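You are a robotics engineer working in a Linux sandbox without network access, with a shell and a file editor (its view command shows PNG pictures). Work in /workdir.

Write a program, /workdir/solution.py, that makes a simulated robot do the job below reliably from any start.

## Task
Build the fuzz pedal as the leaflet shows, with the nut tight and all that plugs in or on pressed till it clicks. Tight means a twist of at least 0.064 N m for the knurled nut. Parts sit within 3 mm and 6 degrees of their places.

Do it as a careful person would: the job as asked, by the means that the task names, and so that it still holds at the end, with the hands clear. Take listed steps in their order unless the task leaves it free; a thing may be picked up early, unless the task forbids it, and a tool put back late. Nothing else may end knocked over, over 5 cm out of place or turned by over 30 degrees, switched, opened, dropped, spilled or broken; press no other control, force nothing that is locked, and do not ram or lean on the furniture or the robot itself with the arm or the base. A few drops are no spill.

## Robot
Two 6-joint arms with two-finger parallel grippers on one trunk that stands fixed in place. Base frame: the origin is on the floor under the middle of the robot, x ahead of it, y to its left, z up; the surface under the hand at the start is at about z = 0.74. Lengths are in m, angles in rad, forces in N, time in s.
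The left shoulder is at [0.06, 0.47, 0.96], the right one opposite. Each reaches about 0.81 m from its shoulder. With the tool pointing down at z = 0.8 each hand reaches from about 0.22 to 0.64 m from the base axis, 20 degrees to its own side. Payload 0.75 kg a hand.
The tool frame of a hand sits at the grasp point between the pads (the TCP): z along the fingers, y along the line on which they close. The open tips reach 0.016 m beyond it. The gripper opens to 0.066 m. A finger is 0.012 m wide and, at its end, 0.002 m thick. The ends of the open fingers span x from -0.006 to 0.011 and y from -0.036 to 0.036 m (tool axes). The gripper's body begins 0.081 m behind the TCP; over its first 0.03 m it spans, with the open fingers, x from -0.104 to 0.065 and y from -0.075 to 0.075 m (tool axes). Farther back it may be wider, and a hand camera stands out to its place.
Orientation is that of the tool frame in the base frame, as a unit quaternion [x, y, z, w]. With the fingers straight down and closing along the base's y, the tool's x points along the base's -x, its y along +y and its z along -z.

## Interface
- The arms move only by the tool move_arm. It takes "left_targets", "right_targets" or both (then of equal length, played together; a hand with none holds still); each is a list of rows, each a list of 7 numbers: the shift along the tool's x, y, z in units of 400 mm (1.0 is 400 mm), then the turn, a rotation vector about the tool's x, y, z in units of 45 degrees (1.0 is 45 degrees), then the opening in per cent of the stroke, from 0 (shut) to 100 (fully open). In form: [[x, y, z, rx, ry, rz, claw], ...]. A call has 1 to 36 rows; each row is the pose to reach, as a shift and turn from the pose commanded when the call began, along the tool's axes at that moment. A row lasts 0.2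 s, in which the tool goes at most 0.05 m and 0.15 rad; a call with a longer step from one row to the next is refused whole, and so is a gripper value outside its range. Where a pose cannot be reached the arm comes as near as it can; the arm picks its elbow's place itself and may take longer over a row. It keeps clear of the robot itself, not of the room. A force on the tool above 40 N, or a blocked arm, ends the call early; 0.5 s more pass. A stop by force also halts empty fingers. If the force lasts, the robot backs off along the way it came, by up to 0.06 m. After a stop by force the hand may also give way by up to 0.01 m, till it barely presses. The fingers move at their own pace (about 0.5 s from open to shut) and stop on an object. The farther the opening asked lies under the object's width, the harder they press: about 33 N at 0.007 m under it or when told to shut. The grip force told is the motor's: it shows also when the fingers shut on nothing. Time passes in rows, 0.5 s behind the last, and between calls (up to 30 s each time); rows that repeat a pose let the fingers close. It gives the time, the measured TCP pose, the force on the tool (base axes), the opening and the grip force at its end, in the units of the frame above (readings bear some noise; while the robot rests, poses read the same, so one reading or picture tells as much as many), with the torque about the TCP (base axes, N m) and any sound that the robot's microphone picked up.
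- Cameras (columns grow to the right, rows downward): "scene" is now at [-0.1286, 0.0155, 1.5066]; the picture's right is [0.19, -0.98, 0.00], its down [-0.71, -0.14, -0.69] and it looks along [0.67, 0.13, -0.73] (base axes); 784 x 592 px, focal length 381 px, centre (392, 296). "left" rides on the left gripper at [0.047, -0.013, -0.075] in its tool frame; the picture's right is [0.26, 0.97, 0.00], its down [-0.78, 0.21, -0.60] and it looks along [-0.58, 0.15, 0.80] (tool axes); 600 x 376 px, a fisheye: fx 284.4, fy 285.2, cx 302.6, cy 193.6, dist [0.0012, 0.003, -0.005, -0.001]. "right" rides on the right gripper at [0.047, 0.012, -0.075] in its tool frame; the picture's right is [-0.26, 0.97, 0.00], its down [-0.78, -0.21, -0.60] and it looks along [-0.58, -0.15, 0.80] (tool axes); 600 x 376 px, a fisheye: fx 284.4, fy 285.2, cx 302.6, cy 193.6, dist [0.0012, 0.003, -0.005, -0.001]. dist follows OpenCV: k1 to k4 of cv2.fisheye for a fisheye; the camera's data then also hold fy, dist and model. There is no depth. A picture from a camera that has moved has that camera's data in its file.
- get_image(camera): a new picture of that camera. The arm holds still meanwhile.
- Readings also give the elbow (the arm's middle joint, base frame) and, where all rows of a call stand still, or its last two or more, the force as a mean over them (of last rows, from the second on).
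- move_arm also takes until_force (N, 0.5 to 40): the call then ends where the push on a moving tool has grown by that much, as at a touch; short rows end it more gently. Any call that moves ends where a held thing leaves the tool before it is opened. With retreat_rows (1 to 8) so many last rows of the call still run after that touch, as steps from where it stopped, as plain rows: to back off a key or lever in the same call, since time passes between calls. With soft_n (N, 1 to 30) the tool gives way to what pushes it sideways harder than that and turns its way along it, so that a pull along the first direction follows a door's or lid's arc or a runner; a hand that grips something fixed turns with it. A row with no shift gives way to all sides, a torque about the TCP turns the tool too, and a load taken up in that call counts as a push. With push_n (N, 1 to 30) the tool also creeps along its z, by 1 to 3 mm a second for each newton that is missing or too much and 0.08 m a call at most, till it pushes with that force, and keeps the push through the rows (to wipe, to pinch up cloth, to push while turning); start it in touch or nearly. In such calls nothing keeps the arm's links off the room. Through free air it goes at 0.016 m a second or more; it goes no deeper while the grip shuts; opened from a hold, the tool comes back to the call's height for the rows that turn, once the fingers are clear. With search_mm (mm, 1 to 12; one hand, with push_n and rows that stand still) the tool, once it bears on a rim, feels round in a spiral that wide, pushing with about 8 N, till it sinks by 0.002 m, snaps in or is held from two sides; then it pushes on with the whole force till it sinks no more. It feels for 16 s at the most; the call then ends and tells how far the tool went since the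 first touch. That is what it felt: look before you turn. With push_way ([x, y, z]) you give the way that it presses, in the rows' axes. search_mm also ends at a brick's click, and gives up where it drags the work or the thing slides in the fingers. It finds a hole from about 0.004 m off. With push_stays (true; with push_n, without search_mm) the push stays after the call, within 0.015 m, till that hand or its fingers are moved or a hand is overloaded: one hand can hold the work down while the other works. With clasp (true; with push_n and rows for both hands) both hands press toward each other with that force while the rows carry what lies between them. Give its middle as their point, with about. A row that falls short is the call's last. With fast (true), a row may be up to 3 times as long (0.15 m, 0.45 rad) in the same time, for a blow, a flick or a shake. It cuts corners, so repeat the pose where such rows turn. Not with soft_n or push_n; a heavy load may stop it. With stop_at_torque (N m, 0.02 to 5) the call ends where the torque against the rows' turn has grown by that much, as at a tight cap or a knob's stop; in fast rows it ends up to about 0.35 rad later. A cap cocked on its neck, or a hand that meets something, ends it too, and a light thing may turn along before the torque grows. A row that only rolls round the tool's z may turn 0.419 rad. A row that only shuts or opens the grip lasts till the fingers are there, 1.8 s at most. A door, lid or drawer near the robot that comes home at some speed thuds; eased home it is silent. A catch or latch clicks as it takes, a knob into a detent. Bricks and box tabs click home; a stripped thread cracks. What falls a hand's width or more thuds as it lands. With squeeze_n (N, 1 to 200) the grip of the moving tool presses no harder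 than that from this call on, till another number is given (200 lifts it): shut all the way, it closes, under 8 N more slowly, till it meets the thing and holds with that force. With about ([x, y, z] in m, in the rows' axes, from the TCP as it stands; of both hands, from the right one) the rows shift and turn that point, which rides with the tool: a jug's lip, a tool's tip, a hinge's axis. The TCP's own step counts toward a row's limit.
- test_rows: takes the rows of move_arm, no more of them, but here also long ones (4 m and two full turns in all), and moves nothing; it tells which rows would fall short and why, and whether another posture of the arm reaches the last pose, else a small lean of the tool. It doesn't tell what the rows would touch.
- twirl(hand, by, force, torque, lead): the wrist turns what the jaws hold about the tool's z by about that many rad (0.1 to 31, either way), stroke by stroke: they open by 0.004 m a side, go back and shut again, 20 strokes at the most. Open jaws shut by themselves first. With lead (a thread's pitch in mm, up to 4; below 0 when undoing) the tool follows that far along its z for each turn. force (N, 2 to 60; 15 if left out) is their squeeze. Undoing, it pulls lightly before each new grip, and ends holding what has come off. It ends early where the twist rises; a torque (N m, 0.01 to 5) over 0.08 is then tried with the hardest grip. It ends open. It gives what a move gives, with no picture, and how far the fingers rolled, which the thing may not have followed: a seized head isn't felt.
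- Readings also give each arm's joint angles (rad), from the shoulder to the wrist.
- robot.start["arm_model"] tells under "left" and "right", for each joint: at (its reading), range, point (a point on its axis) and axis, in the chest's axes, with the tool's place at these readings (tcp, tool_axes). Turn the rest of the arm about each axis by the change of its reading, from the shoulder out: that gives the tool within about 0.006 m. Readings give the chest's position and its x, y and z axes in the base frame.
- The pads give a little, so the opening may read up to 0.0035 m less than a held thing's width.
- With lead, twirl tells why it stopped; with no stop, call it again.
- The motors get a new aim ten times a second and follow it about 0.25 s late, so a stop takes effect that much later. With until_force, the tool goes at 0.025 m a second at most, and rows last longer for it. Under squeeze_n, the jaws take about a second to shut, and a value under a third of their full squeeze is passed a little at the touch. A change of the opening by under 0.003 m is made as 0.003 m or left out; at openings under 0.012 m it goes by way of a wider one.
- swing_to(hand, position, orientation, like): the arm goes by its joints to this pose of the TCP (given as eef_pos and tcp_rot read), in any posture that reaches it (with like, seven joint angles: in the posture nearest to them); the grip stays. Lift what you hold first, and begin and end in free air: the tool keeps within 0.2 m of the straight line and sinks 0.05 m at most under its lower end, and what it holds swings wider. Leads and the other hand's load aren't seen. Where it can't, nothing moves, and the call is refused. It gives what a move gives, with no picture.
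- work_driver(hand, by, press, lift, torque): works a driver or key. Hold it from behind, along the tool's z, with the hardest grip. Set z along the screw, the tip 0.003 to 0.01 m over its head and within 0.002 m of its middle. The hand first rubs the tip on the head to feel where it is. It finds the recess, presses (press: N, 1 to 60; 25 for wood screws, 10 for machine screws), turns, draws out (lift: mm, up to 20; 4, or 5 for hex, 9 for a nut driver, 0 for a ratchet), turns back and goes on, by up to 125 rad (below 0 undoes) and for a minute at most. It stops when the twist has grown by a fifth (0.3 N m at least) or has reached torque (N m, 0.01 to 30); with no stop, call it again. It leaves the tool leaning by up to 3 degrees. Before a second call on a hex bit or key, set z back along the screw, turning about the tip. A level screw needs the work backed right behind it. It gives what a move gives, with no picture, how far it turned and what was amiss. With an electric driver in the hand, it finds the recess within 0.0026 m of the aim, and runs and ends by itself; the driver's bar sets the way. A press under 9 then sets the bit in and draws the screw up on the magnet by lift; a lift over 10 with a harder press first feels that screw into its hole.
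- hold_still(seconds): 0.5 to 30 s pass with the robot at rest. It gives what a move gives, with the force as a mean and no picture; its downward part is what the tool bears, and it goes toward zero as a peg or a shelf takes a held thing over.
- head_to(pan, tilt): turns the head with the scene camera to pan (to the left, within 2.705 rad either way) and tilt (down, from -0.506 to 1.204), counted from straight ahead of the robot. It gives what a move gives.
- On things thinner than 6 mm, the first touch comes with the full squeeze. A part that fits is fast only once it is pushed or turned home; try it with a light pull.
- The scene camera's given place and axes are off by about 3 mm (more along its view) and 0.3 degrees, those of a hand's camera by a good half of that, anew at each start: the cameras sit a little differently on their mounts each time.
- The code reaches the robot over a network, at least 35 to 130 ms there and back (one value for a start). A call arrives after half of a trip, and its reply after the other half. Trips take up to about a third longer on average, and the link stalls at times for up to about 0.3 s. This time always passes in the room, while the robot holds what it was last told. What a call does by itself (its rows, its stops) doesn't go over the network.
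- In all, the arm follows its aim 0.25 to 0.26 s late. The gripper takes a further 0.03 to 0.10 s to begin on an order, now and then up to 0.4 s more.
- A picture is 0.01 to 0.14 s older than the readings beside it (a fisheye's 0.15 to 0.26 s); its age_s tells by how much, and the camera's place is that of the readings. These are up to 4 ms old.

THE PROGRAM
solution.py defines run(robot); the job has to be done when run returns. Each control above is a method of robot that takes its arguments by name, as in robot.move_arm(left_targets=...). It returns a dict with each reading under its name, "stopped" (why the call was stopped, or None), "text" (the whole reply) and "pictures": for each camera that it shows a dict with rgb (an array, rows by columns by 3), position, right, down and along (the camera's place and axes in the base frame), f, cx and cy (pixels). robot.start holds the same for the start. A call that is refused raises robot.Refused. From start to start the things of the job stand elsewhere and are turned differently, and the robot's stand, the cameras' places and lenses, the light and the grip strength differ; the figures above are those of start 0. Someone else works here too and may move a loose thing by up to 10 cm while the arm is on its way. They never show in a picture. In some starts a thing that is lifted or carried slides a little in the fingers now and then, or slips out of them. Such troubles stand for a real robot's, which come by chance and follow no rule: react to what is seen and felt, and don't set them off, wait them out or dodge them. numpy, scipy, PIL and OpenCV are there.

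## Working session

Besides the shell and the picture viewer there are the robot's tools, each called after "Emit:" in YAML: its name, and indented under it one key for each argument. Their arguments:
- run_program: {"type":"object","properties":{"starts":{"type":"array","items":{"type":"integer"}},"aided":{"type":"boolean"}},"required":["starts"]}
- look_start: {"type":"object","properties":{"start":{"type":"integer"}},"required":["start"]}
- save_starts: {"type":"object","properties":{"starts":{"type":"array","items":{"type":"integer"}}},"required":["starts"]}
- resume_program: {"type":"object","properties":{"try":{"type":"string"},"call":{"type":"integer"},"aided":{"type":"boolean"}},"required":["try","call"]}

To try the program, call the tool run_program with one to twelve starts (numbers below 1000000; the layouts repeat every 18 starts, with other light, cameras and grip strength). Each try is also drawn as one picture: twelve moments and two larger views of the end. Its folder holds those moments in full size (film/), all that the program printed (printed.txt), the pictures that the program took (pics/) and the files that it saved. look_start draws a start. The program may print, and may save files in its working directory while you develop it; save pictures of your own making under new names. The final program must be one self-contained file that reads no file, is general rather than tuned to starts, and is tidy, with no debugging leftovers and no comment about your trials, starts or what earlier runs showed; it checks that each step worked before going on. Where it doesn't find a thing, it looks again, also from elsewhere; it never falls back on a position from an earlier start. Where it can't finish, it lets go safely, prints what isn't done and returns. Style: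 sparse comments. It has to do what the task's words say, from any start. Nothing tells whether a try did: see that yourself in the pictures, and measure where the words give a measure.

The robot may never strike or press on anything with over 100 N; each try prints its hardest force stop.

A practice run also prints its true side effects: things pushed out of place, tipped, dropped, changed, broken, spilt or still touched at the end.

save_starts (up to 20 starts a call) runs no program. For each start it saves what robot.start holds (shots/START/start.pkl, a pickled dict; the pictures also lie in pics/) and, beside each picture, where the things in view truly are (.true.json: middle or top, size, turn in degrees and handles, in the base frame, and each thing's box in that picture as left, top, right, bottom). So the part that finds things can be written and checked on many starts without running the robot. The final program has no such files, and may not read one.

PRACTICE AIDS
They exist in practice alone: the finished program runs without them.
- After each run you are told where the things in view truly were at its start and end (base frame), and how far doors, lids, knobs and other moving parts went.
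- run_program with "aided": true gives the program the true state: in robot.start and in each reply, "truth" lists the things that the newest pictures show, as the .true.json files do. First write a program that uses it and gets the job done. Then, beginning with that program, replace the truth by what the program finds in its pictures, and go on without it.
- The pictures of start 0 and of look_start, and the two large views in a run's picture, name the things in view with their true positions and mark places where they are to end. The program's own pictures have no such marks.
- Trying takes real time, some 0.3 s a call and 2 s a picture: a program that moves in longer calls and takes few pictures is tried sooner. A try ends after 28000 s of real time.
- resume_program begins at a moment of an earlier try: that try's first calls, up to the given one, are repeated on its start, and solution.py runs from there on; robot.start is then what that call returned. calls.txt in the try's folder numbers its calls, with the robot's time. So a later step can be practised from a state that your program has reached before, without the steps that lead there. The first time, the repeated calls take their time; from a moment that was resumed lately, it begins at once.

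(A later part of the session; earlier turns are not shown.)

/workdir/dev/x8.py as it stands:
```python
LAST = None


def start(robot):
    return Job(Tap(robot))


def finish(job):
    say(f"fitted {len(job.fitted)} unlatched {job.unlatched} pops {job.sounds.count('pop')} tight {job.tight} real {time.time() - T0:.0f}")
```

```bash
cd /workdir; sed -n 331,640p src/j_job.py
```

```text
            print("ENTER", round(height * 1e3, 1), -arm.miss(T) * 1e3, arm.reading("ft_force"))  #D
            if -arm.miss(T)[2] > max(height + 3 * MM, 5.5 * MM):
                return T, False
        return T, True

    def peck(self, arm, T):
        """Lowers a ring that hangs on a shoulder anew from just over it, till it slips past; tells whether it has."""
        for dither in DITHER:
            height = -arm.miss(T)[2]
            if not 3 * MM < height < 8.5 * MM:
                break
            arm.line(raised(nudge(T, 0.5 * dither), height + 2 * MM), 0.002, learn=0)
            arm.line(nudge(T, 0.5 * dither), 0.002, learn=0)
            print("PECK", -arm.miss(T) * 1e3)  #D
        return -arm.miss(T)[2] < 3 * MM

    def wiggle(self, arm, T, entry):
        """Eases a load that bears on the rim of its place into it; tells whether it went in."""
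        def sunk():
            return -arm.miss(T)[2] < max(min(start, entry) - 2 * MM, 3 * MM)

        start = -arm.miss(T)[2]
        if start > entry + 3 * MM:
            return False
        arm.press(2)
        if not sunk():
            arm.feel()
        print("FEEL", round(start * 1e3, 1), -arm.miss(T) * 1e3)  #D
        return sunk() and np.linalg.norm(arm.miss(T)[:2]) < 4 * MM

    def seat(self, arm, T, part, patient):
        """Presses the load home; tells whether it may be let go. If patient, it has to have clicked for that."""
        snaps, heights = self.sounds.count("snap"), [-arm.miss(T)[2]]
        for force, highest in ((8, 1.0), (14, part.entry + 0.5 * MM), (20, 3.5 * MM), (26, 3.5 * MM)):
            if not -3 * MM < heights[-1] < highest or (self.unlatched < 0 if part.clicks else heights[-1] < 1.5 * MM):
                break
            arm.press(force)
            heights.append(-arm.miss(T)[2])
            print("PRESS", force, -arm.miss(T) * 1e3, arm.reading("ft_force"))  #D
        arm.press(3)
        if not part.clicks:
            return heights[-1] < 3 * MM
        inside = min(heights[:2]) < min(part.entry - 1.4 * MM, 3 * MM)
        return self.unlatched < 0 or inside and (self.sounds.count("snap") > snaps or heights[-1] < -3 * MM or not patient)

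    def install(self, move):
        arm, name = move.arm, move.body.name
        part, place = KIT[name], inv(self.pedal.T) @ move.goal
        self.excused += min(self.unlatched, 0)
        for attempt, dither in enumerate(DITHER[:5] if part.clicks else DITHER):
            T, entered = self.enter(arm, nudge(place, dither), part.entry)
            if part.drop:
                entered = self.peck(arm, T)
            elif not entered and part.clicks and attempt % 2:
                entered = self.wiggle(arm, T, part.entry)
            if entered and (part.drop or self.seat(arm, T, part, self.misfits < (8 if self.may_be_rolled(name) else 2))):
                break
            arm.line(raised(T, -arm.miss(T)[2] + 2 * MM), 0.005, learn=0)
            arm.line(raised(T, part.entry + 0.014), 0.005, learn=0)
            self.misfits += entered
            if entered or self.unlatched > 0:
                raise Trouble(f"the {name} does not go home")
        else:
            raise Trouble(f"the {name} does not go in")
        self.fitted.append(name)
        self.sure = not part.clicks or self.unlatched <= 0
        body = self.let_go(move)
        if name.endswith("knob"):
            self.point(move, body)
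        arm.line(raised(arm.tool, 0.03), learn=0)
        arm.grip(move.width + 0.025)
        if not part.clicks:
            self.sure = self.verify(arm, name)

    def point(self, move, knob):
        """Turns a knob that the open fingers are still round till its line points as on the leaflet."""
        arm, opening = move.arm, move.arm.opening
        for _ in range(3):
            view = arm.look()
            Fit(self.bench.others()).free(knob, 1.5, [1, 1, 0.1]).see([view], [knob]).solve((5, 3, 1.5))
            error = wrap(heading(knob.T[:, 0]) + pointer_angle(view, knob) - heading(self.pedal.T[:, 0]))
            note("point", view, [knob], self.bench.others(), 0, np.r_[0, 0, 0, 0, 0, error])  #D
            if abs(error) < 2.5 * DEG:
                break
            arm.grip(0)
            arm.roll(np.clip(error, -0.5, 0.5), apply(inv(arm.tool), knob.centre))
            arm.relax()
            arm.grip(opening)

    def check(self, view, name, lift):
        """Looks at a part that should sit by lift over its place; gives how far over it it does, or None if it is not there."""
        part = KIT[name]
        body = Body(name, part.model, raised(self.pedal.T @ part.place, lift))
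        if name != "cover":
            view.others = [body]
            self.sight(view.arm, [view])
            view.others, body.T = [], raised(self.pedal.T @ part.place, lift)
        scene = self.bench.others()
        fit = Fit(scene).free(body, [0.5, 0.5, 2], [1, 1, 2]).see([view], [body]).solve((5, 3, 1.5))
        off = offset(body.T, self.pedal.T @ part.place)
        note("check", view, [body], scene, fit.support(), off)  #D
        return off[2] if fit.support() > 0.2 else None

    def verify(self, arm, name):
        """Whether a part that does not click is seen in its place, from here or else from other sides."""
        views, lift = [arm.look()], 6 * MM * (name == "nut")
        while self.check(views[-1], name, lift) is None:
            view = len(views) < 3 and self.peer(apply(self.pedal.T, KIT[name].place[:3, 3]), views)
            if not view:
                return False
            views.append(view)
        return True

    def push(self, name):
        """Presses on a fitted part with shut fingertips, if it can be got at."""
        spot = KIT["blue pot" if name == "board" else name].place[:3, 3] * [1, 1, 0]
        depth, prism = self.pedal.model.cast(spot + 0.1 * UP, -UP[None])
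        if self.pedal.model.prisms[prism[0]].colour == "orange":
            return True
        spot = spot + (0.1 - depth[0]) * UP
        arm, turn = self.planner.fingertip(apply(self.pedal.T, spot))
        self.use(arm)
        arm.opening = 0.03
        self.bench.travel(arm, pose(apply(self.pedal.T, spot) + 0.025 * UP - turn @ FINGERTIP, turn))
        self.sight(arm, [arm.look()])
        T, arm.opening = pose(apply(self.pedal.T, spot) - turn @ FINGERTIP, turn), 0.0
        for _ in range(3):
            arm.line(raised(T, 0.012))
            if arm.descend(T, np.array([8, 5, 2, -1]) * MM) < 1.8 * MM:
                break
        for force in (8, 14, 20, 24):
            if self.unlatched > 0 and -arm.miss(T)[2] > -4 * MM:
                arm.press(force)
                print("PUSH", name, force, -arm.miss(T) * 1e3, arm.reading("ft_force"))  #D
        arm.press(3)
        arm.line(raised(arm.tool, 0.025), learn=0)
        return True

    def mend(self, names):
        """Presses these parts in turn till all fitted parts are clicked in; tells whether they are."""
        for name in names:
            if self.unlatched > 0 and KIT[name].clicks:
                self.persist(f"pressing the {name}", lambda: self.push(name), 4)
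        return self.unlatched <= 0

    def screw(self):
        """Gives the nut one stroke; tells whether the twist has risen to tight."""
        def grasp(height):
            tip = apply(self.pedal.T, KIT["nut"].place[:3, 3]) + height * UP
            q = arm.joints(pose(tip + FINGERTIP[2] * UP, DOWN))
            turn = arm.forward(np.r_[q[:5], -arm.side * NUT_STROKE / 2])[:3, :3]
            return pose(tip - turn @ FINGERTIP, turn)

        arm = self.planner.builder
        self.use(arm)
        arm.opening = 0.031
        self.bench.travel(arm, grasp(0.032))
        expected = max(6 * MM - self.turned / (2 * pi) * 0.9 * MM, 0)
        height = self.check(arm.look(), "nut", expected) or expected
        T = grasp(np.clip(height, 0, 6 * MM) + 2.5 * MM)
        arm.line(raised(T, 0.017))
        arm.descend(T, np.array([12, 8, 5, 2, 0]) * MM)
        arm.grip(0)
        print("NUT", round(self.turned / 2 / pi, 2), round(height * 1e3, 1), "gap", arm.gap, -arm.miss(T) * 1e3)  #D
        try:
            if abs(arm.gap - 0.0195) > 2.5 * MM:
                raise Trouble("the nut is not in the fingers")
            pivot = apply(inv(arm.tool) @ T, FINGERTIP) * [1, 0, 1]
            arm.press(7)
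            angle, rises = 0.0, [0.0]
            while angle < NUT_STROKE - 0.05 and not self.tight:
                step = 1 if rises[-1] > 0.075 else 3 if rises[-1] > 0.045 else 7 if self.turned > 10 * pi else 70
                step = min(step * DEG, NUT_STROKE - angle)
                twist = arm.roll(step, pivot)
                angle, self.turned = angle + step, self.turned + step
                rises.append(twist - np.median(self.twists[:24] + [twist]))
                self.twists.append(twist)
                self.tight = any(len(rises) > n and np.mean(rises[-n:]) > least and min(rises[-n:]) > 0.04
                                 for n, least in ((4, 0.095), (14, 0.075)))
            print("   twists", np.array(self.twists[-len(rises) + 1:]), -arm.miss(T) * 1e3, arm.gap)  #D
        finally:
            arm.relax()
            arm.grip(0.031)
        arm.line(raised(arm.tool, 0.025), learn=0)
        return self.tight

    def recover(self):
        if self.troubled:
            self.back_off()
            self.troubled = False
        while self.bench.missing:
            self.search(next(iter(self.bench.missing)))

    def persist(self, what, step, tries=12):
        """Repeats a step till it says that it is done, and recovers from trouble in between."""
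        for _ in range(tries):
            try:
                self.recover()
                if step():
                    return
            except Trouble as trouble:
                print(f"Trouble with {what}: {trouble}")
                self.troubled = True
        raise Stuck(f"{what} keeps failing")

    def arrange(self):
        move = self.planner.unstacking("base") or self.planner.workplace()
        if move:
            self.take(move)
            self.put_down(move)
        return not move or move.body.name == "base"

    def may_be_rolled(self, name):
        """A jack looks the same on its four long sides, but clicks in on only one."""
        return name.endswith("jack") and name in self.dropped

    def fit(self, name):
        """Makes one move toward fitting a part; tells whether that has fitted it."""
        self.secure(name)
        body, planner = self.bench.bodies[name], self.planner
        if self.may_be_rolled(name) and self.rolls < self.misfits:
            body.T, self.rolls = rolled(body, 90), self.misfits
        move = planner.unstacking(name) or planner.boldly(lambda: planner.fitting(body) or planner.staging(body)) or planner.clearing(body)
        if not move:
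            self.bench.lose(body)
            raise Trouble(f"no hand can take the {name}")
        arm, firm = move.arm, self.take(move)
        if not move.fits:
            self.put_down(move)
            return False
        for _ in range(4):
            room = self.bench.clearance(move.goal @ inv(arm.load.T), move.width, None, ground=False)
            if not firm or room < -1 and not KIT[name].drop:
                break
            with suppress(Slid):
                self.install(move)
                return True
            print("SLID")  #D
            self.bench.travel(arm, raised(body.T @ inv(move.held), 0.02))
            firm = self.regard(move)
            move.alarms += 1
        raise Trouble(f"the {name} sits badly in the fingers")

    def disown(self, name):
        """Counts a part that does not sit right as loose again."""
        self.fitted.remove(name)
        self.planner.assemble(self.fitted)
        body = self.bench.bodies[name] = Body(name, KIT[name].model, self.pedal.T @ KIT[name].place)
        if name.endswith("jack"):
            body.T = body.T @ pose(R=rot_z(pi))
        if not KIT[name].clicks:
            self.bench.lose(body)

    def secure(self, name):
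        """If a fitted part was heard to come loose, presses those round this one's place till it clicks again."""
        nearest = sorted(reversed(self.fitted), key=lambda other: np.linalg.norm((KIT[other].place - KIT[name].place)[:2, 3]))
        nearest = [other for other in nearest if KIT[other].clicks]
        if not self.mend(nearest[:1] * 2 + nearest[1:] + nearest[:2]):
            print(f"A part near the {name} came loose and was not heard to click in again.")
            self.excused += self.unlatched

    def add(self, name):
        """Fits a part, anew if it does not sit right, and sees to it that all is still clicked in."""
        self.misfits = self.rolls = 0
        for chances in (2, 1, 0):
            self.persist(f"fitting the {name}", lambda: name in self.fitted or self.fit(name), 36)
            if name == "nut" and self.sure:
                checkpoint(self, "nut on")  #D
                self.persist("tightening the nut", self.screw, 14)
            self.planner.assemble(self.fitted)
            if self.sure or KIT[name].clicks and self.mend([name] * 2):
                break
            if not chances:
                raise Stuck(f"the {name} does not sit right")
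            print("DISOWN", name)  #D
            self.disown(name)
        self.secure(name)

    def build(self):
        if not self.bench.bodies:  #D<
            self.survey()  #D>
            checkpoint(self, "survey")  #D
        if not self.fitted:  #D<
            self.persist("placing the base", self.arrange)  #D>
            checkpoint(self, "arranged")  #D
        for name in ORDER:
            if name in self.fitted and (name != "nut" or self.tight): continue  #D
            print("=====", name)  #D
            self.add(name)
            checkpoint(self, name)  #D
            if name == LAST: break  #D

    def leave(self):
        self.troubled = bool(self.active and self.active.load) or self.troubled
        self.bench.missing.clear()
        self.persist("clearing the hands", lambda: self.use(None) is None, 3)


def run(robot):
    job = Job(robot)
    try:
        job.build()
    except (Stuck, Trouble) as problem:
        print(f"Not done: {problem}. Still to fit: {', '.join(name for name in ORDER if name not in job.fitted) or 'nothing'}.")
    job.leave()
    finish(job)  #D
```

```bash
cd /workdir; cat src/h_plan.py src/i_moves.py
```

```text
# ---------------------------------------------------------------- planning

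def floor(points):
    """The height of the table, or of the robot's own deck."""
    return np.where(points[..., 0] < 0.19, 0.85, TABLE)


class Bench:
    """What stands on the table, and the room that it leaves."""

    def __init__(self):
        self.bodies, self.missing, self.reserved = {}, {}, []
        self.fence, self.far, self.daring = ConvexHull(CORE), 0.6, 0.0

    def adopt(self, body, views):
        """Notes a part that these views show, and its stand if it lies on one."""
        name, scene = body.name, [other for other in self.others() if not other.name.startswith(body.name)]
        orient(best_views(views, body.centre, scene, 5, views), body, scene)
        if name in STANDS and len(body.model.prisms) > len(KIT[name].model.prisms):
            self.bodies[f"{name} stand"], body.model = Body(f"{name} stand", STANDS[name], body.T), KIT[name].model
        self.bodies[name] = body
        self.missing.pop(name, None)

    def lose(self, body):
        """A body is to be looked for; till it is found, it is still avoided where it was."""
        self.missing[body.name] = body.centre

    @contextmanager
    def supposing(self, bodies):
        real, self.bodies = self.bodies, bodies
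        try:
            yield
        finally:
            self.bodies = real

    def mark_out(self):
        """The parts show how far the free table top reaches."""
        points = np.vstack([body.points[:, :2] for body in self.bodies.values()] + [self.fence.points])
        self.fence, self.far = ConvexHull(points), max(self.far, points[:, 0].max() + 8 * MM)

    def outside(self, points):
        return (points[..., :2] @ self.fence.equations[:, :2].T + self.fence.equations[:, 2]).max(-1)

    def ground(self, points):
        """The height to stay above: table, strange things at the sides, leaflets at the back."""
        sides = np.clip(2 * (self.outside(points) - 0.03 - self.daring), 0, 0.09) * (np.abs(points[..., 1]) > 0.2)
        return floor(points) + np.maximum(sides, 2.8 * (points[..., 0] - self.far - self.daring))

    def others(self, name=None):
        return [body for body in self.bodies.values() if body.name != name]

    def room(self, points, name, limit):
        """Each point's distance from all bodies but one, if under limit."""
        room = np.full(len(points), limit)
        for body in self.others(name):
            local = apply(inv(body.T), points)
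            near = np.nonzero(((local > body.model.low - limit) & (local < body.model.high + limit)).all(1))[0]
            if len(near):
                room[near] = np.minimum(room[near], body.model.distance(local[near]))
        return room

    def free_space(self, points, name):
        """How far places on the table are from the nearest body but one, or from its known extent."""
        return np.min([0.01 - self.outside(points)] + [body.gap_to(points) for body in self.others(name) + self.reserved], 0)

    def gap_round(self, body):
        return self.free_space(apply(body.T, body.model.lattice), body.name).min()

    def clearance(self, T, gap, name, ground=True):
        """The room round a hand, in units of the least that will do."""
        local = hull(gap)
        points = apply(T, local)
        room = self.room(points, name, 0.012)
        if ground:
            room = np.minimum(room, points[:, 2] - self.ground(points))
        return (room / (0.4 * MM + 0.035 * (FINGERTIP[2] - local[:, 2]))).min()

    def lift_needed(self, points, name, cruise=0.0):
        needed = (np.maximum(self.ground(points), TABLE + cruise) - points[:, 2]).max()
        for body in self.others(name):
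            near = body.gap_to(points) < 0.018
            if near.any():
                needed = max(needed, body.points[:, 2].max() - points[near, 2].min())
        return max(needed + 0.015, 0.0)

    def travel(self, arm, T):
        """Up, across over everything on the way, and straight down to T; a load is carried low."""
        points, name = hull(max(arm.opening, arm.gap))[::3], arm.load and arm.load.name
        cruise = 0.05 if self.missing or not arm.load else 0.0
        if arm.load:
            points = np.vstack([points, arm.load.points, apply(arm.load.T, arm.load.model.lattice)])

        def lifted(T):
            return raised(T, self.lift_needed(apply(T, points), name, cruise))

        start, end = lifted(arm.tool), lifted(T)
        if not arm.aim_known:
            arm.line(start, learn=0)
            arm.anchor()
        poses = arm.route(start, end)
        lifts = ndimage.maximum_filter1d([self.lift_needed(apply(P, points), name, cruise) for P in poses], 5)
        poses = [raised(P, lift) for P, lift in zip(poses, ndimage.uniform_filter1d(lifts, 3))]
        legs = [arm.straight(arm.tool, poses[0]), arm.joints(poses), arm.straight(poses[-1], T)]
        legs = [np.clip(leg, JOINT_LOW + arm.offsets - 0.08, JOINT_HIGH + arm.offsets + 0.04) for leg in legs]
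        arm.follow([q for leg, stride in zip(legs, (0.025, 0.035, 0.025)) for q in arm.paced(leg, stride)])


CORE = np.array([[0.3, -0.2], [0.3, 0.2], [0.58, 0.2], [0.58, -0.2]])


class Move:
    """A way for an arm to take a body to a goal; grasp is the tool's pose in the body's frame."""

    def __init__(self, arm, body, grasp, hold, spare, goal):
        self.arm, self.body, self.grasp, self.spare, self.goal = arm, body, grasp, spare, goal
        self.width, self.play, self.fits = hold.width, hold.play, False
        self.held, self.regarded, self.alarms = inv(grasp), False, 0


def pad_middle(turn, depth):
    """The middle of the level line across the pads that lies depth over their lowest corner, in the tool's frame."""
    corners = FINGERS[1].prisms[0].points[[0, 1, 5, 4]] * [1, 0, 1]
    heights = corners @ turn[2] - (corners @ turn[2]).min() - depth
    return np.mean([a + (b - a) * h / (h - k) for a, b, h, k in
                    zip(corners, np.roll(corners, 1, 0), heights, np.roll(heights, 1)) if h * k < 0], 0)


def grasps(body, holds, steepest, skew=0.0):
    """Tool poses that pinch a body with a nearly level closing line, each with its hold and merit; skew takes it by the corners."""
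    R, found = body.T[:3, :3], []
    for hold in holds:
        if hold.axis is not None:
            closings = [s * rot_z(turn) @ R[:, hold.axis] for s in (-1, 1) for turn in {skew, -skew}]
            hold = copy.copy(hold)
            hold.width *= cos(skew) + sin(skew)
        elif abs(R[2, 2]) > 0.9:
            closings = [rot_z(a * DEG)[:, 0] for a in range(0, 360, 15)]
        else:
            closings = [s * unit(np.cross(UP, R[:, 2])) for s in (-1, 1)]
        for y, tilt, depth in itertools.product(closings, np.arange(-49, 50, 7) * DEG, hold.depths):
            if abs(y[2]) < 0.6 and abs(tilt) <= steepest and hold.width < STROKE - 5 * MM:
                z = unit(np.cross(y, UP) * sin(tilt) + np.cross(y, np.cross(y, UP)) * cos(tilt))
                turn = np.array([np.cross(y, z), y, z]).T
                if hold.axis is None and abs(R[2, 2]) > 0.9:
                    middle = pad_middle(turn, depth)
                else:
                    middle = FINGERTIP - UP * (depth - 5 * MM * abs(sin(tilt))) / cos(tilt)
                merit = hold.merit + 80 * (depth - hold.depths[0]) - 6 * max(abs(y[2]) - 0.3, 0)
                found.append((pose(apply(body.T, hold.centre) - turn @ middle, turn), hold, merit))
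    return found


def ease(arm, tools, margin=0.0):
    """How well an arm manages these tool poses; minus infinity where it does not."""
    higher = tools + pose([0, 0, 0.05]) - np.eye(4)
    leeway = np.minimum(arm.leeway(tools), arm.leeway(higher))
    wrists = (tools[:, :3, :3] @ WRIST_HULL.T + tools[:, :3, 3:]).transpose(0, 2, 1)
    clear = (wrists[..., 2] > floor(wrists) + 3 * MM).all(1)
    return np.where((leeway > margin) & clear, np.minimum(leeway / 0.3, 1) - 2 * (1 + tools[:, 2, 2]), -np.inf)


class Planner:
    """Chooses arms, grasps and places to set things down."""

    def __init__(self, bench, arms):
        self.bench, self.arms, self.builder, self.parts = bench, arms, None, dict(KIT)

    def taking(self, body, tool, hold):
        """The spare opening with which the hand can go down round a body, and its merit."""
        if body.distance(apply(tool, hull(hold.width + 1.2 * MM)[:2 * len(FINGER_HULL)])).min() < 0:
            return 0, -np.inf
        for spare, merit in ((12 * MM, 0), (8 * MM, -0.3), (5 * MM, -0.8)):
            spare = min(spare, STROKE - hold.width)
            clearance = min(self.bench.clearance(tool, hold.width + s, body.name) for s in (0, spare))
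            if clearance >= 1:
                return spare, merit + min(clearance, 3) / 4
        return 0, -np.inf

    def transfer(self, body, goal_sets, steepest=pi, facing=None, skew=0.0, sink=0.0):
        """The best move of a body to each set of goal poses in turn, where there is one.

        facing is a point on whose side the camera should be at the goal; sink is the room needed under the fingers there.
        """
        options = grasps(body, self.parts[body.name].holds, steepest, skew)
        if not options:
            return
        tools, taking = np.array([tool for tool, _, _ in options]), cache(lambda i: self.taking(body, *options[i][:2]))
        starts = np.array([ease(arm, tools) + [merit for _, _, merit in options] for arm in self.arms])
        if not any(taking(i)[0] for i in np.argsort(-starts.max(0)) if starts[:, i].max() > -np.inf):
            return
        for goals in goal_sets:
            pairs = []
            for arm, start in zip(self.arms, starts):
                usable = np.nonzero(start > -np.inf)[0]
                for goal in goals if len(usable) else ():
                    ends = goal @ inv(body.T) @ tools[usable]
                    merits = start[usable] + ease(arm, ends, 0.02 if facing is None else 0.07)
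                    if facing is not None:
                        merits += 0.4 * np.clip(ends[:, :2, 0] @ (facing - goal[:3, 3])[:2] / 0.02, -1, 1)
                    pairs += [(merits[k], arm, usable[k], goal, ends[k]) for k in np.nonzero(merits > -np.inf)[0]]
            best, tried = (-np.inf, None), 0
            for merit, arm, i, goal, end in sorted(pairs, key=lambda pair: -pair[0]):
                if merit + 1.5 < best[0] or tried > (40 if best[1] else 250):
                    break
                hold, (spare, bonus) = options[i][1], taking(i)
                if not spare:
                    starts[:, i] = -np.inf
                    continue
                tried += 1
                clearance = self.bench.clearance(raised(end, -sink), hold.width + LET_GO, body.name)
                merit += bonus + min(clearance, 3) / 4
                if clearance >= 1 and merit > best[0]:
                    best = merit, Move(arm, body, inv(body.T) @ tools[i], hold, spare, goal)
            if best[1]:
                yield best[1]

    def fitting(self, body):
        """The move that takes a body straight to its place on the pedal, if there is one."""
        part, pedal = self.parts[body.name], self.bench.bodies["base"]
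        if body.T[2, 2] < 0.8 or body.name not in STANDS and (body.T[2, 2] < 0.95 or body.perched):
            return None
        place = raised(pedal.T @ part.place, part.drop)
        count = part.turns or 12
        goals = [place @ pose(R=rot_z(2 * pi * k / count)) for k in range(count)]
        steepest, sink = (50 * DEG, 0) if body.name in STANDS else (15 * DEG, 2 * MM)
        for move in self.transfer(body, [goals], steepest, pedal.centre, sink=sink):
            move.fits = True
            return move

    def spots(self, body):
        """Free places on the table, first those that the builder reaches easily."""
        places = grid(np.arange(0.22, 0.6, 0.015), np.arange(-0.36, 0.36, 0.015), [TABLE])
        gaps = self.bench.free_space(places, body.name) - min(body.model.radius, 0.02 if body.model.radius < 0.04 else 0.035)
        reach = np.linalg.norm((places - self.builder.shoulder)[:, :2], axis=1)
        merits = np.minimum(gaps, 0.03) / 0.015 - np.clip((np.abs(reach - 0.45) - 0.08) / 0.04, 0, 2)
        merits -= np.linalg.norm(places - body.centre, axis=1) / 0.15
        chosen = []
        for i in np.argsort(-merits):
            if gaps[i] > 0.004 and all(np.linalg.norm(places[i] - p) > 0.025 for p in chosen):
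                chosen.append(places[i])
        return chosen

    def setting_down(self, body, attitudes=None, good=lambda moved: True, skew=0.0):
        """Moves that set a body down on a free spot, in its present attitude or one of these, so that it is good."""
        sets = ([body.at(resting(body.model, rot_z(yaw) @ R, spot))
                 for yaw in np.arange(12) * pi / 6 for R in attitudes or [body.T[:3, :3]]] for spot in self.spots(body))
        yield from self.transfer(body, ([moved.T for moved in each if self.bench.gap_round(moved) > 0.008 and good(moved)]
                                        for each in sets), skew=skew)

    def staging(self, body):
        """A move that sets a body down where, and how, it is easier to take on."""
        def handier(arms, skew=0.0):
            for steepest in [30 * DEG] if upright else tipped - np.array([48, 41, 34]) * DEG:
                if self.can_take(body, arms, steepest):
                    break
                yield from self.setting_down(body, good=lambda moved: self.can_take(moved, arms, steepest), skew=skew)

        tipped = angle_between(body.T[:3, 2], UP)
        upright, hinge = tipped < 0.3, unit(np.cross(body.T[:3, 2], UP))
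        raising = [rot(hinge * (tipped - short * DEG)) @ body.T[:3, :3] for short in ([0] if upright else [0, 8, 16])]
        if tipped > 2.3:
            raising = [turn(s * pi / 2) for turn in (rot_x, rot_y) for s in (1, -1)]
        ready = (move for move in itertools.islice(self.setting_down(body, raising), 30) if self.fitting(settled(body.at(move.goal))))
        return next(itertools.chain(ready, handier([self.builder]), () if upright else self.setting_down(body, raising),
                                    *(handier(self.arms, skew) for skew in SKEWS)), None)

    def aside(self, body):
        """A move that just takes a body out of the way."""
        return self.boldly(lambda: next((move for skew in SKEWS for move in self.setting_down(body, skew=skew)), None))

    def boldly(self, plan):
        """The plan that goes least far into the unknown round the parts."""
        for self.bench.daring in (0, 0.012, 0.025, 0.04, 0.06):
            move = plan()
            if move:
                return move

    def unstacking(self, name):
        """A move that takes a part other than this one off what it is perched on."""
        return next(filter(None, (self.aside(body) for body in self.bench.others(name) if body.perched and body.name != "base")), None)

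    def clearing(self, body):
        """A move that takes a close neighbour of a body away."""
        gaps = {other: other.gap_to(body.points).min() for other in self.bench.others(body.name)
                if other.name in KIT and other.name not in ("base", *STANDS)}
        return next(filter(None, (self.aside(other) for other in sorted(gaps, key=gaps.get) if gaps[other] < 0.03)), None)

    def passing(self, body, goals):
        """How closely a body passes the others when it is carried to each of these poses."""
        shifts = goals[:, None, :3, 3] - body.T[:3, 3]
        turns = wrap(heading(goals[:, :3, 0].T) - heading(body.T[:, 0]))
        corners = grid(*np.linspace(body.model.low, body.model.high, 3).T[:2], [0]) @ body.T[:3, :3].T
        swept = [body.T[:3, 3] + shifts * share + corners @ Rotation.from_euler("z", -turns[:, None] * share).as_matrix()
                 for share in (0.2, 0.4, 0.6, 0.8)]
        return np.min([other.gap_to(np.hstack(swept)).min(1) for other in self.bench.others(body.name)], 0)

    def workplace(self):
        """Chooses the builder; gives the next move toward a place for the pedal that serves, or None if it is there."""
        bodies, pedal = self.bench.bodies, self.bench.bodies["base"]
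        thin = [bodies[name] for name in STANDS if name in bodies]
        loose = [body for body in bodies.values() if body.name in KIT and body.model.radius < 0.04 and body not in thin]
        fixed = {name: body for name, body in bodies.items() if body not in loose}
        poses = np.array([pedal.T] + [pose([x, y, TABLE], rot_z(yaw * DEG)) for x in np.arange(0.25, 0.52, 0.015)
                                      for y in np.arange(-0.24, 0.24, 0.015) for yaw in range(0, 360, 15)])

        def placed(points):
            return (poses[:, :3, :3] @ points.T + poses[:, :3, 3:]).transpose(0, 2, 1)

        outlines = placed(pedal.model.lattice[pedal.model.lattice[:, 2] == 0])
        with self.bench.supposing(fixed):
            gaps = self.bench.free_space(outlines, "base").min(1)
        in_way = np.zeros((len(loose), len(poses)), bool)
        for k, body in enumerate(loose):
            gap = body.gap_to(outlines).min(1)
            in_way[k], gaps = gap < 0.008, np.where(gap < 0.008, gaps, np.minimum(gaps, gap))
        work = placed(np.array([part.place[:3, 3] for part in KIT.values()]))
        reaches = np.array([np.linalg.norm((work - arm.shoulder)[..., :2], axis=2).max(1) for arm in self.arms])
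        merits = np.minimum(gaps, 0.03) / 0.015 - np.maximum(reaches - 0.54, 0) / 0.03 - np.maximum(reaches[::-1] - 0.6, 0) / 0.04
        merits -= 1.5 * in_way.sum(0) + np.maximum(0.285 - work[..., 0].min(1), 0) / 0.005
        merits -= np.clip(1 - self.passing(pedal, poses) / 0.02, 0, 1.2)
        merits[:, 0] += -np.inf if pedal.perched else 1.5
        merits[(reaches > 0.585) | (gaps < 0.006)] = -np.inf
        tried = []
        for k, i in zip(*np.unravel_index(np.argsort(-merits, axis=None), merits.shape)):
            if merits[k, i] == -np.inf or len(tried) > 60:
                break
            if any(k == j and np.abs(work[m] - work[i]).max() < 0.025 for j, m in tried):
                continue
            tried.append((k, i))
            self.builder, there = self.arms[k], {"base": pedal.at(poses[i])}
            cleared = fixed | {body.name: body for body, out in zip(loose, in_way[:, i]) if not out}
            with self.bench.supposing(cleared | there):
                if not all(self.boldly(lambda: self.fitting(body)) for body in thin):
                    continue
            with self.bench.supposing(cleared):
                move = self.boldly(lambda: next(self.transfer(pedal, [[poses[i]]]), None)) if i else None
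            if in_way[:, i].any() and (move or not i):
                self.bench.reserved = [there["base"]]
                move, self.bench.reserved = self.aside(loose[in_way[:, i].argmax()]), []
            if move or not (i or in_way[:, i].any()):
                return move
        raise Stuck("there is no room to build in")

    def viewpoint(self, place, earlier, active, height):
        """An arm and a tool pose that show a place from another side than the earlier views did."""
        best = -np.inf, None, None
        seen = [unit(view.T[:3, 3] - place) for view in earlier]
        for arm in self.arms:
            outward = unit((place - arm.shoulder) * [1, 1, 0])
            turns = [rot(np.cross(outward, UP) * lean * DEG) @ rot_z(yaw * DEG) @ DOWN
                     for lean in (-15, 0, 20, 40) for yaw in range(0, 360, 30)]
            tools = np.array([pose(place - R @ [0.015, 0, height], R) for R in turns])
            for merit, T in zip(ease(arm, tools), tools):
                side = unit(apply(T, arm.mount[:3, 3]) - place)
                merit += 2 * min([angle_between(side, other) for other in seen] + [0.6]) + 0.7 * (arm is active)
                if merit > best[0]:
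                    T = raised(T, self.bench.lift_needed(apply(T, hull(STROKE)), None))
                    merit -= 20 * (T[2, 3] - place[2] - height)
                    best = max(best, (merit if arm.leeway(T) > 0 else -np.inf, arm, T), key=lambda choice: choice[0])
        return best[1:]

    def fingertip(self, spot):
        """The arm and the hand's turn with which shut fingertips best press on a spot."""
        tools = np.array([pose(spot - R @ FINGERTIP, R) for R in (rot_z(a * DEG) @ DOWN for a in range(0, 360, 15))])
        rooms = np.array([min(self.bench.clearance(raised(T, 1.5 * MM), 0, None), 3) for T in tools])
        merits = np.array([ease(arm, tools) + rooms + (arm is self.builder) for arm in self.arms])
        k, i = np.unravel_index(merits.argmax(), merits.shape)
        return self.arms[k], tools[i, :3, :3]

    def assemble(self, names):
        """Makes these parts pieces of the pedal."""
        pedal = self.parts["base"] = copy.copy(KIT["base"])
        prisms = list(pedal.model.prisms)
        for name in names:
            prisms += [prism.moved(KIT[name].place) for prism in KIT[name].model.prisms]
            if KIT[name].model.radius > 0.04:
                pedal.key, pedal.area = KIT[name].key, KIT[name].area
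        pedal.model = self.bench.bodies["base"].model = Model(prisms)

    def can_take(self, body, arms, steepest):
        """Whether one of these arms can take a body easily, with its hand within an angle of the body's axis."""
        options = [o for o in grasps(body, self.parts[body.name].holds, pi) if angle_between(-o[0][:3, 2], body.T[:3, 2]) < steepest]
        eases = np.max([ease(arm, np.array([tool for tool, _, _ in options])) for arm in arms], 0) if options else []
        return any(e > -0.3 and self.taking(body, tool, hold)[1] > 0.3 for e, (tool, hold, _) in zip(eases, options))


def settled(body):
    """A body that was let go nearly upright, once it has fallen onto its foot."""
    if body.T[2, 2] < 0.9:
        return body
    return body.at(resting(body.model, uprighting(body.T[:3, 2]) @ body.T[:3, :3], apply(body.T, body.model.centres[0])))


LET_GO, SKEWS = 4 * MM, (0, 15 * DEG, 32 * DEG)
ORDER = ["battery", "board", "transistor 1", "transistor 2", "black jack", "white jack", "blue pot", "yellow pot", "red pot",
         "switch", "cover", "washer", "nut", "cap", "blue knob", "yellow knob", "red knob"]
```

```bash
cd /workdir; cat dev/x10.py; echo ------; cat dev/harness.py; echo -----; cat dev/build.sh; python3 dev/sm.py 057
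```

```text
LAST = None


def start(robot):
    job = Job(Tap(robot))
    rng = np.random.default_rng(int(abs(robot.start["left_eef_pos"][0]) * 1e6))
    plain_travel, dropped = Bench.travel, []

    def travel(self, arm, T):
        name = arm.load and arm.load.name
        if not name or name in dropped or np.linalg.norm((T - arm.tool)[:2, 3]) < 0.04 or rng.random() > ODDS.get(name, 0.3):
            return plain_travel(self, arm, T)
        dropped.append(name)

        def follow(rows, learn=0.8):
            if learn == 0:
                return Arm.follow(arm, rows, learn)
            del arm.follow
            k = rng.integers(2, len(rows))
            arm.follow(rows[:k], 0)
            print("INJECT", name, k, len(rows), "height", round((arm.load.at(arm.tool @ arm.load.T).points[:, 2].min() - TABLE) * 1e3))
            arm.opening = arm.gap + 0.008
            arm.follow((rows + rows[-1:])[k:k + 2], 0)
            arm.grip(0)
            raise Trouble("injected drop")
        arm.follow = follow
        plain_travel(self, arm, T)
    Bench.travel = travel
    return job


ODDS = {"base": 0.8, "board": 0.6, "cover": 0.4, "washer": 0.4}


def finish(job):
    say(f"fitted {len(job.fitted)} unlatched {job.unlatched} pops {job.sounds.count('pop')} tight {job.tight} real {time.time() - T0:.0f}")
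------


# ================= development harness =================
import pickle, os, time, io
np.set_printoptions(precision=2, suppress=True, linewidth=200)
BORING = ("left_", "right_", "chest", "head", "time_s", "left joints", "right joints")


say = print
if "draw" not in globals():
    LOGFILE = open("log.txt", "w", buffering=1)

    def print(*a):
        say(*a, file=LOGFILE)


class Tap:
    def __init__(self, robot):
        self.__dict__.update(robot=robot, start=robot.start, count=0, Refused=robot.Refused, quiet=False)

    def __getattr__(self, name):
        def call(**kw):
            self.count += 1
            r = getattr(self.robot, name)(**kw)
            if name == "get_image": TRUTH[:] = r.get("truth", [])
            extra = [l for l in r["text"].split("\n") if l and not l.startswith(BORING) and (name != "get_image" or "heard" in l)]
            if extra:
                print(f"   [{self.count} {name}]", " | ".join(extra))
            return r
        return call


class Pk(pickle.Pickler):
    def persistent_id(self, o):
        if isinstance(o, Tap): return ("robot",)
        if isinstance(o, type) and globals().get(o.__name__) is o and o.__module__ == __name__: return ("class", o.__name__)
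        if isinstance(o, Model):
            for k, p in KIT.items():
                if p.model is o: return ("kit", k)
            for k, m in FINGERS.items():
                if m is o: return ("finger", k)
        if isinstance(o, np.ndarray) and o.ndim == 3 and o.dtype == np.uint8:
            if id(o) not in SAVED:
                SAVED[id(o)] = o, f"{HERE}/im{len(SAVED):04d}.png"
                cv2.imwrite(SAVED[id(o)][1], o[:, :, ::-1])
            return ("im", SAVED[id(o)][1])
        return None

    def reducer_override(self, o):
        if isinstance(o, View):
            return object.__new__, (View,), {k: v for k, v in o.__dict__.items() if k not in ("look", "clear")}
        if type(o).__module__ == __name__ and not isinstance(o, (type, Exception)) and hasattr(o, "__dict__"):
            return object.__new__, (type(o),), o.__dict__
        return NotImplemented


SAVED, HERE, LOADED = {}, os.getcwd(), {}


def dump(name, o):
    with open(name + ".pkl", "wb") as f:
        Pk(f).dump(o)


def load(path, robot=None):
    class Un(pickle.Unpickler):
        def persistent_load(self, k):
            if k[0] == "robot": return robot
            if k[0] == "class": return globals()[k[1]]
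            if k[0] == "kit": return KIT[k[1]].model
            if k[0] == "finger": return FINGERS[k[1]]
            f = k[1] if os.path.exists(k[1]) else os.path.join(os.path.dirname(path), os.path.basename(k[1]))
            if f not in LOADED:
                LOADED[f] = np.ascontiguousarray(cv2.imread(f)[:, :, ::-1]); SAVED[id(LOADED[f])] = LOADED[f], f
            return LOADED[f]
    return Un(open(path, "rb")).load()


def checkpoint(job, tag=""):
    n = job.arms[0].robot.count
    dump(f"ck{n}", job)
    print(f"== checkpoint {n} {tag} t={job.arms[0].readings['time_s']} real={time.time() - T0:.0f}")


def resume(robot, path):
    tap = Tap(robot)
    tap.count = int(path.split("ck")[-1][:-4])
    return load(path, tap)


T0 = time.time()
NOTES, TRUTH = [], []


def note(tag, view, bodies, scene, score, d):
    print(f"  note {len(NOTES)} {tag} {bodies[0].name} score {score:.2f} d", d[:3] * 1e3, d[3:] / DEG)
    NOTES.append((tag, copy.copy(view), [b.at(b.T) for b in bodies], [b.at(b.T) for b in scene], score))
    dump(f"note{len(NOTES) - 1}", NOTES[-1])
    if TRUTH: pickle.dump(TRUTH, open(f"truth{len(NOTES) - 1}.pkl", "wb"))
    NOTES[-1] = None



LOG, plain_send = [], Arm.send


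def logged_send(self, aims, **options):
    text = plain_send(self, aims, **options)
    LOG.append((self.hand, self.aim_known and not options, self.aim, self.read, self.reading("ft_force"), self.reading("moment"), self.lean.copy()))
    pickle.dump(LOG, open("log.pkl", "wb"))
    return text


Arm.send = logged_send


-----
#!/bin/bash
cd /workdir; cat src/*.py | sed 's/^    job = Job(robot)$/    job = start(robot)/' > solution.py; cat dev/harness.py "${1:-dev/x8.py}" >> solution.py; python3 -m py_compile solution.py && wc -l solution.py
057_start48 pre:T [injected drop] ?Tp | battery:T [injected drop] ?TpTEs | board:T [injected drop] ?TEs | tr1:TpTpTEs | tr2:T [transistor 2 is not in fingers] ?TpT [injected drop] ?T [transistor 2 is not in fingers] ?TpTEs | bjack:TpTE [black jack does not go home] p?T [black jack sits badly in fingers] p?TE [black jack does not go home] p?T [black jack sits badly in fingers] p?TE!!s! | bpot:TpT [injected drop] ?Tp?TpTEs | ypot:TpTpTEs | rpot:TpTpTEs | switch:TpTpTEs | cover:T [move_arm was refused (102.12121212121212 is not a ]  [move_arm was refused (102.12121212121212 is not a ]  [move_arm was refused (102.12121212121212 is not a ]  [move_arm was refused (102.12121212121212 is not a ]  [move_arm was refused (102.12121212121212 is not a ]  [move_arm was refused (102.12121212121212 is not a ]  [move_arm was refused (102.12121212121212 is not a ]  [move_arm was refused (102.12121212121212 is not a ]  [move_arm was refused (102.12121212121212 is not a ]  [move_arm was refused (102.12121212121212 is not a ]  [move_arm was refused (102.12121212121212 is not a ]  [move_arm was refused (102.12121212121212 is not a ]  [move_arm was refused (102.12121212121212 is not a ]  [move_arm was refused (102.12121212121212 is not a ]  [move_arm was refused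 (102.12121212121212 is not a ]  [move_arm was refused (102.12121212121212 is not a ]  [move_arm was refused (102.12121212121212 is not a ]  [move_arm was refused (102.12121212121212 is not a ]  [move_arm was refused (102.12121212121212 is not a ]  [move_arm was refused (102.12121212121212 is not a ]  [move_arm was refused (102.12121212121212 is not a ]  [move_arm was refused (102.12121212121212 is not a ]  [move_arm was refused (102.12121212121212 is not a ]  [move_arm was refused (102.12121212121212 is not a ]  [move_arm was refused (102.12121212121212 is not a ]  [move_arm was refused (102.12121212121212 is not a ]  [move_arm was refused (102.12121212121212 is not a ]  [move_arm was refused (102.12121212121212 is not a ]  [move_arm was refused (102.12121212121212 is not a ]  [move_arm was refused (102.12121212121212 is not a ]  [move_arm was refused (102.12121212121212 is not a ]  [move_arm was refused (102.12121212121212 is not a ]  [move_arm was refused (102.12121212121212 is not a ]  [move_arm was refused (102.12121212121212 is not a ]  [move_arm was refused (102.12121212121212 is not a ]  [move_arm was refused (102.12121212121212 is not a ]  [Not done: fitting the cover keeps failing. Still to fit: cover, washer]  [move_arm was refused (102.12121212121212 is not a ]  [move_arm was refused (102.12121212121212 is not a ]  [move_arm was refused (102.12121212121212 is not a ]
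057_start49 battery:TpT [injected drop] ?Tp?TEs | board:T [injected drop] ? [Not done: the board cannot be found. Still to fit: board, transistor 1]
057_start50 pre:Tp | battery:T [injected drop] ?Tp?TEs | board:T [injected drop] ? [yellow pot is not where it was] ? [no hand can take board] ?T [stopped in row 3 (left hand): held thing left ] ? [no hand can take board] ? [no hand can take board] ? [no hand can take board] ? [no hand can take board] ?TpTp [no hand can take board] ?TEs | tr1:TpT [injected drop] ? [transistor 1 is not where it was] ? [Not done: the transistor 1 cannot be found. Still to fit: transistor 1]
057_start51 pre:[base is not where it was] ?T [injected drop] ?Tp | battery:T [injected drop] ?TEs | board:T [injected drop] ? [board needs another grasp] TpTEs | tr1:TpTEs | tr2:TpTEs | wjack:TpT [injected drop] ? [no hand can take white jack] ? [Not done: the white jack cannot be found. Still to fit: white jack, bl]
057_start52 pre:T [injected drop] ? | battery:TE [battery does not go home]  [injected drop] ?TEs | board:T [injected drop] ?TEEfEEfE [board does not go in] p?TEs | tr1:T [injected drop] ?TpTpTEs | tr2:TpTpT [injected drop] ?TpTEs | bjack:TpTEs | bpot:TpTpTEs | ypot:TpTEs | rpot:TpTpT [injected drop] ?Tp?TpTEs | switch:TpTpT [injected drop] ?TpTEs | cover:T [cover is not in fingers] ?TE | washer:TE | nut:TEPsPs(chk 0.28)PsP!s! 6.0 0.15,0.18,0.18,0.17 | bknob:TEEPfss | yknob:T [injected drop] ?TEs | rknob:TEPss
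057_start53 pre:?TpT [injected drop] ?Tp | battery:TpT [injected drop] ?TEs | board:T [injected drop] ? [Not done: the board cannot be found. Still to fit: board, transistor 1]
057_start54 pre:?T [injected drop] ? | battery:T [injected drop] ?TEs | board:T [injected drop] ?TEEfs | tr1:TpTEs | tr2:TpTpTEs | bjack:[black jack is not where it was] ? [black jack is not where it was] ? [black jack is not where it was] ? [black jack is not where it was] ? [black jack is not where it was] ? [black jack is not where it was] ? [black jack is not where it was] ? [black jack is not where it was] ? [black jack is not where it was] ? [black jack is not where it was] ? [black jack is not where it was] ? [black jack is not where it was] ? [black jack is not where it was] ? [black jack is not where it was] ? [black jack is not where it was] ? [black jack is not where it was] ? [black jack is not where it was] ? [black jack is not where it was] ? [black jack is not where it was] ? [black jack is not where it was] ? [black jack is not where it was] ? [black jack is not where it was] ? [black jack is not where it was] ? [black jack is not where it was] ? [black jack is not where it was] ? [black jack is not where it was] ? [black jack is not where it was] ? [black jack is not where it was] ?T [injected drop] ?TEs | bpot:TpTEs | ypot:T [injected drop] ?TpTpTEs | rpot:TpTpTEs | switch:T [injected drop] ?TpTEs | cover:T [move_arm was refused (101.96969696969695 is not a ]  [move_arm was refused (101.96969696969695 is not a ]  [move_arm was refused (101.96969696969695 is not a ]  [move_arm was refused (101.96969696969695 is not a ]  [move_arm was refused (101.96969696969695 is not a ]  [move_arm was refused (101.96969696969695 is not a ]  [move_arm was refused (101.96969696969695 is not a ]  [move_arm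 was refused (101.96969696969695 is not a ]  [move_arm was refused (101.96969696969695 is not a ]  [move_arm was refused (101.96969696969695 is not a ]  [move_arm was refused (101.96969696969695 is not a ]  [move_arm was refused (101.96969696969695 is not a ]  [move_arm was refused (101.96969696969695 is not a ]  [move_arm was refused (101.96969696969695 is not a ]  [move_arm was refused (101.96969696969695 is not a ]  [move_arm was refused (101.96969696969695 is not a ]  [move_arm was refused (101.96969696969695 is not a ]  [move_arm was refused (101.96969696969695 is not a ]  [move_arm was refused (101.96969696969695 is not a ]  [move_arm was refused (101.96969696969695 is not a ]  [move_arm was refused (101.96969696969695 is not a ]  [move_arm was refused (101.96969696969695 is not a ]  [move_arm was refused (101.96969696969695 is not a ]  [move_arm was refused (101.96969696969695 is not a ]  [move_arm was refused (101.96969696969695 is not a ]  [move_arm was refused (101.96969696969695 is not a ]  [move_arm was refused (101.96969696969695 is not a ]  [move_arm was refused (101.96969696969695 is not a ]  [move_arm was refused (101.96969696969695 is not a ]  [move_arm was refused (101.96969696969695 is not a ]  [move_arm was refused (101.96969696969695 is not a ]  [move_arm was refused (101.96969696969695 is not a ]  [move_arm was refused (101.96969696969695 is not a ]  [move_arm was refused (101.96969696969695 is not a ]  [move_arm was refused (101.96969696969695 is not a ]  [move_arm was refused (101.96969696969695 is not a ]  [Not done: fitting the cover keeps failing. Still to fit: cover, washer]  [move_arm was refused (101.96969696969695 is not a ]  [move_arm was refused (101.96969696969695 is not a ]  [move_arm was refused (101.96969696969695 is not a ]
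057_start55 board:T [injected drop] ? [no hand can take board] ? [no hand can take board] ? [no hand can take board] ? [no hand can take board] ? [no hand can take board] ? [no hand can take board] ? [no hand can take board] ? [no hand can take board] ? [no hand can take board] ? [no hand can take board] ? [no hand can take board] ? [no hand can take board] ? [no hand can take board] ? [no hand can take board] ? [no hand can take board] ? [no hand can take board] ? [no hand can take board] ? [no hand can take board] ? [no hand can take board] ? [no hand can take board] ? [no hand can take board] ? [no hand can take board] ? [no hand can take board] ? [no hand can take board] ? [no hand can take board] ? [no hand can take board] ? [no hand can take board] ? [no hand can take board] ? [no hand can take board] ? [no hand can take board] ? [no hand can take board] ? [no hand can take board] ? [no hand can take board] ? [no hand can take board] ? [no hand can take board]  [Not done: fitting the board keeps failing. Still to fit: board, transi]
057_start56 pre:T [injected drop] ? | battery:T [injected drop] ?TpTEs | board:T [injected drop] ?TEEfs | tr1:TpTEs | tr2:TpTpT [injected drop] ?TEs | bpot:T [blue pot is not in fingers] ?T [injected drop] ?TpTEs | ypot:TpTEs | rpot:TpTEs | switch:TpTpTEs | cover:T [cover is not in fingers] ?T [move_arm was refused (102.12121212121212 is not a ]  [move_arm was refused (102.12121212121212 is not a ]  [move_arm was refused (102.12121212121212 is not a ]  [move_arm was refused (102.12121212121212 is not a ]  [move_arm was refused (102.12121212121212 is not a ]  [move_arm was refused (102.12121212121212 is not a ]  [move_arm was refused (102.12121212121212 is not a ]  [move_arm was refused (102.12121212121212 is not a ]  [move_arm was refused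 (102.12121212121212 is not a ]  [move_arm was refused (102.12121212121212 is not a ]  [move_arm was refused (102.12121212121212 is not a ]  [move_arm was refused (102.12121212121212 is not a ]  [move_arm was refused (102.12121212121212 is not a ]  [move_arm was refused (102.12121212121212 is not a ]  [move_arm was refused (102.12121212121212 is not a ]  [move_arm was refused (102.12121212121212 is not a ]  [move_arm was refused (102.12121212121212 is not a ]  [move_arm was refused (102.12121212121212 is not a ]  [move_arm was refused (102.12121212121212 is not a ]  [move_arm was refused (102.12121212121212 is not a ]  [move_arm was refused (102.12121212121212 is not a ]  [move_arm was refused (102.12121212121212 is not a ]  [move_arm was refused (102.12121212121212 is not a ]  [move_arm was refused (102.12121212121212 is not a ]  [move_arm was refused (102.12121212121212 is not a ]  [move_arm was refused (102.12121212121212 is not a ]  [move_arm was refused (102.12121212121212 is not a ]  [move_arm was refused (102.12121212121212 is not a ]  [move_arm was refused (102.12121212121212 is not a ]  [move_arm was refused (102.12121212121212 is not a ]  [move_arm was refused (102.12121212121212 is not a ]  [move_arm was refused (102.12121212121212 is not a ]  [move_arm was refused (102.12121212121212 is not a ]  [move_arm was refused (102.12121212121212 is not a ]  [move_arm was refused (102.12121212121212 is not a ]  [Not done: fitting the cover keeps failing. Still to fit: cover, washer]  [move_arm was refused (102.12121212121212 is not a ]  [move_arm was refused (102.12121212121212 is not a ]  [move_arm was refused (102.12121212121212 is not a ]
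057_start57 pre:T [injected drop] ?Tp | battery:?TE [battery does not go home] p?TEs | board:T [injected drop] ? [board needs another grasp] TEs | tr1:TpT [injected drop] ?TEs | tr2:TpTEs | bpot:T [injected drop] ?TpTEs | ypot:TpTpT [injected drop] ?TEs | rpot:TpT [injected drop] ?TEs | switch:TpTpTEs | cover:T [move_arm was refused (102.12121212121212 is not a ]  [move_arm was refused (102.12121212121212 is not a ]  [move_arm was refused (102.12121212121212 is not a ]  [move_arm was refused (102.12121212121212 is not a ]  [move_arm was refused (102.12121212121212 is not a ]  [move_arm was refused (102.12121212121212 is not a ]  [move_arm was refused (102.12121212121212 is not a ]  [move_arm was refused (102.12121212121212 is not a ]  [move_arm was refused (102.12121212121212 is not a ]  [move_arm was refused (102.12121212121212 is not a ]  [move_arm was refused (102.12121212121212 is not a ]  [move_arm was refused (102.12121212121212 is not a ]  [move_arm was refused (102.12121212121212 is not a ]  [move_arm was refused (102.12121212121212 is not a ]  [move_arm was refused (102.12121212121212 is not a ]  [move_arm was refused (102.12121212121212 is not a ]  [move_arm was refused (102.12121212121212 is not a ]  [move_arm was refused (102.12121212121212 is not a ]  [move_arm was refused (102.12121212121212 is not a ]  [move_arm was refused (102.12121212121212 is not a ]  [move_arm was refused (102.12121212121212 is not a ]  [move_arm was refused (102.12121212121212 is not a ]  [move_arm was refused (102.12121212121212 is not a ]  [move_arm was refused (102.12121212121212 is not a ]  [move_arm was refused (102.12121212121212 is not a ]  [move_arm was refused (102.12121212121212 is not a ]  [move_arm was refused (102.12121212121212 is not a ]  [move_arm was refused (102.12121212121212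 is not a ]  [move_arm was refused (102.12121212121212 is not a ]  [move_arm was refused (102.12121212121212 is not a ]  [move_arm was refused (102.12121212121212 is not a ]  [move_arm was refused (102.12121212121212 is not a ]  [move_arm was refused (102.12121212121212 is not a ]  [move_arm was refused (102.12121212121212 is not a ]  [move_arm was refused (102.12121212121212 is not a ]  [move_arm was refused (102.12121212121212 is not a ]  [Not done: fitting the cover keeps failing. Still to fit: cover, washer]  [move_arm was refused (102.12121212121212 is not a ]  [move_arm was refused (102.12121212121212 is not a ]  [move_arm was refused (102.12121212121212 is not a ]
057_start58 pre:?Tp | battery:T [injected drop] ?TEs | board:TEEfEs | tr1:Tp [transistor 1 is not where it was] ?TEs | tr2:TpT [injected drop] ? [Not done: the transistor 2 cannot be found. Still to fit: transistor 2]
057_start59 pre:?T [stopped in row 3 (left hand): held thing left ] ?T [move_arm was refused (102.42424242424242 is not a ]  [move_arm was refused (102.42424242424242 is not a ]  [move_arm was refused (102.42424242424242 is not a ]  [move_arm was refused (102.42424242424242 is not a ]  [move_arm was refused (102.42424242424242 is not a ]  [move_arm was refused (102.42424242424242 is not a ]  [move_arm was refused (102.42424242424242 is not a ]  [move_arm was refused (102.42424242424242 is not a ]  [move_arm was refused (102.42424242424242 is not a ]  [move_arm was refused (102.42424242424242 is not a ]  [move_arm was refused (102.42424242424242 is not a ]  [Not done: placing the base keeps failing. Still to fit: battery, board]  [move_arm was refused (102.42424242424242 is not a ]  [move_arm was refused (102.42424242424242 is not a ]  [move_arm was refused (102.42424242424242 is not a ]
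```

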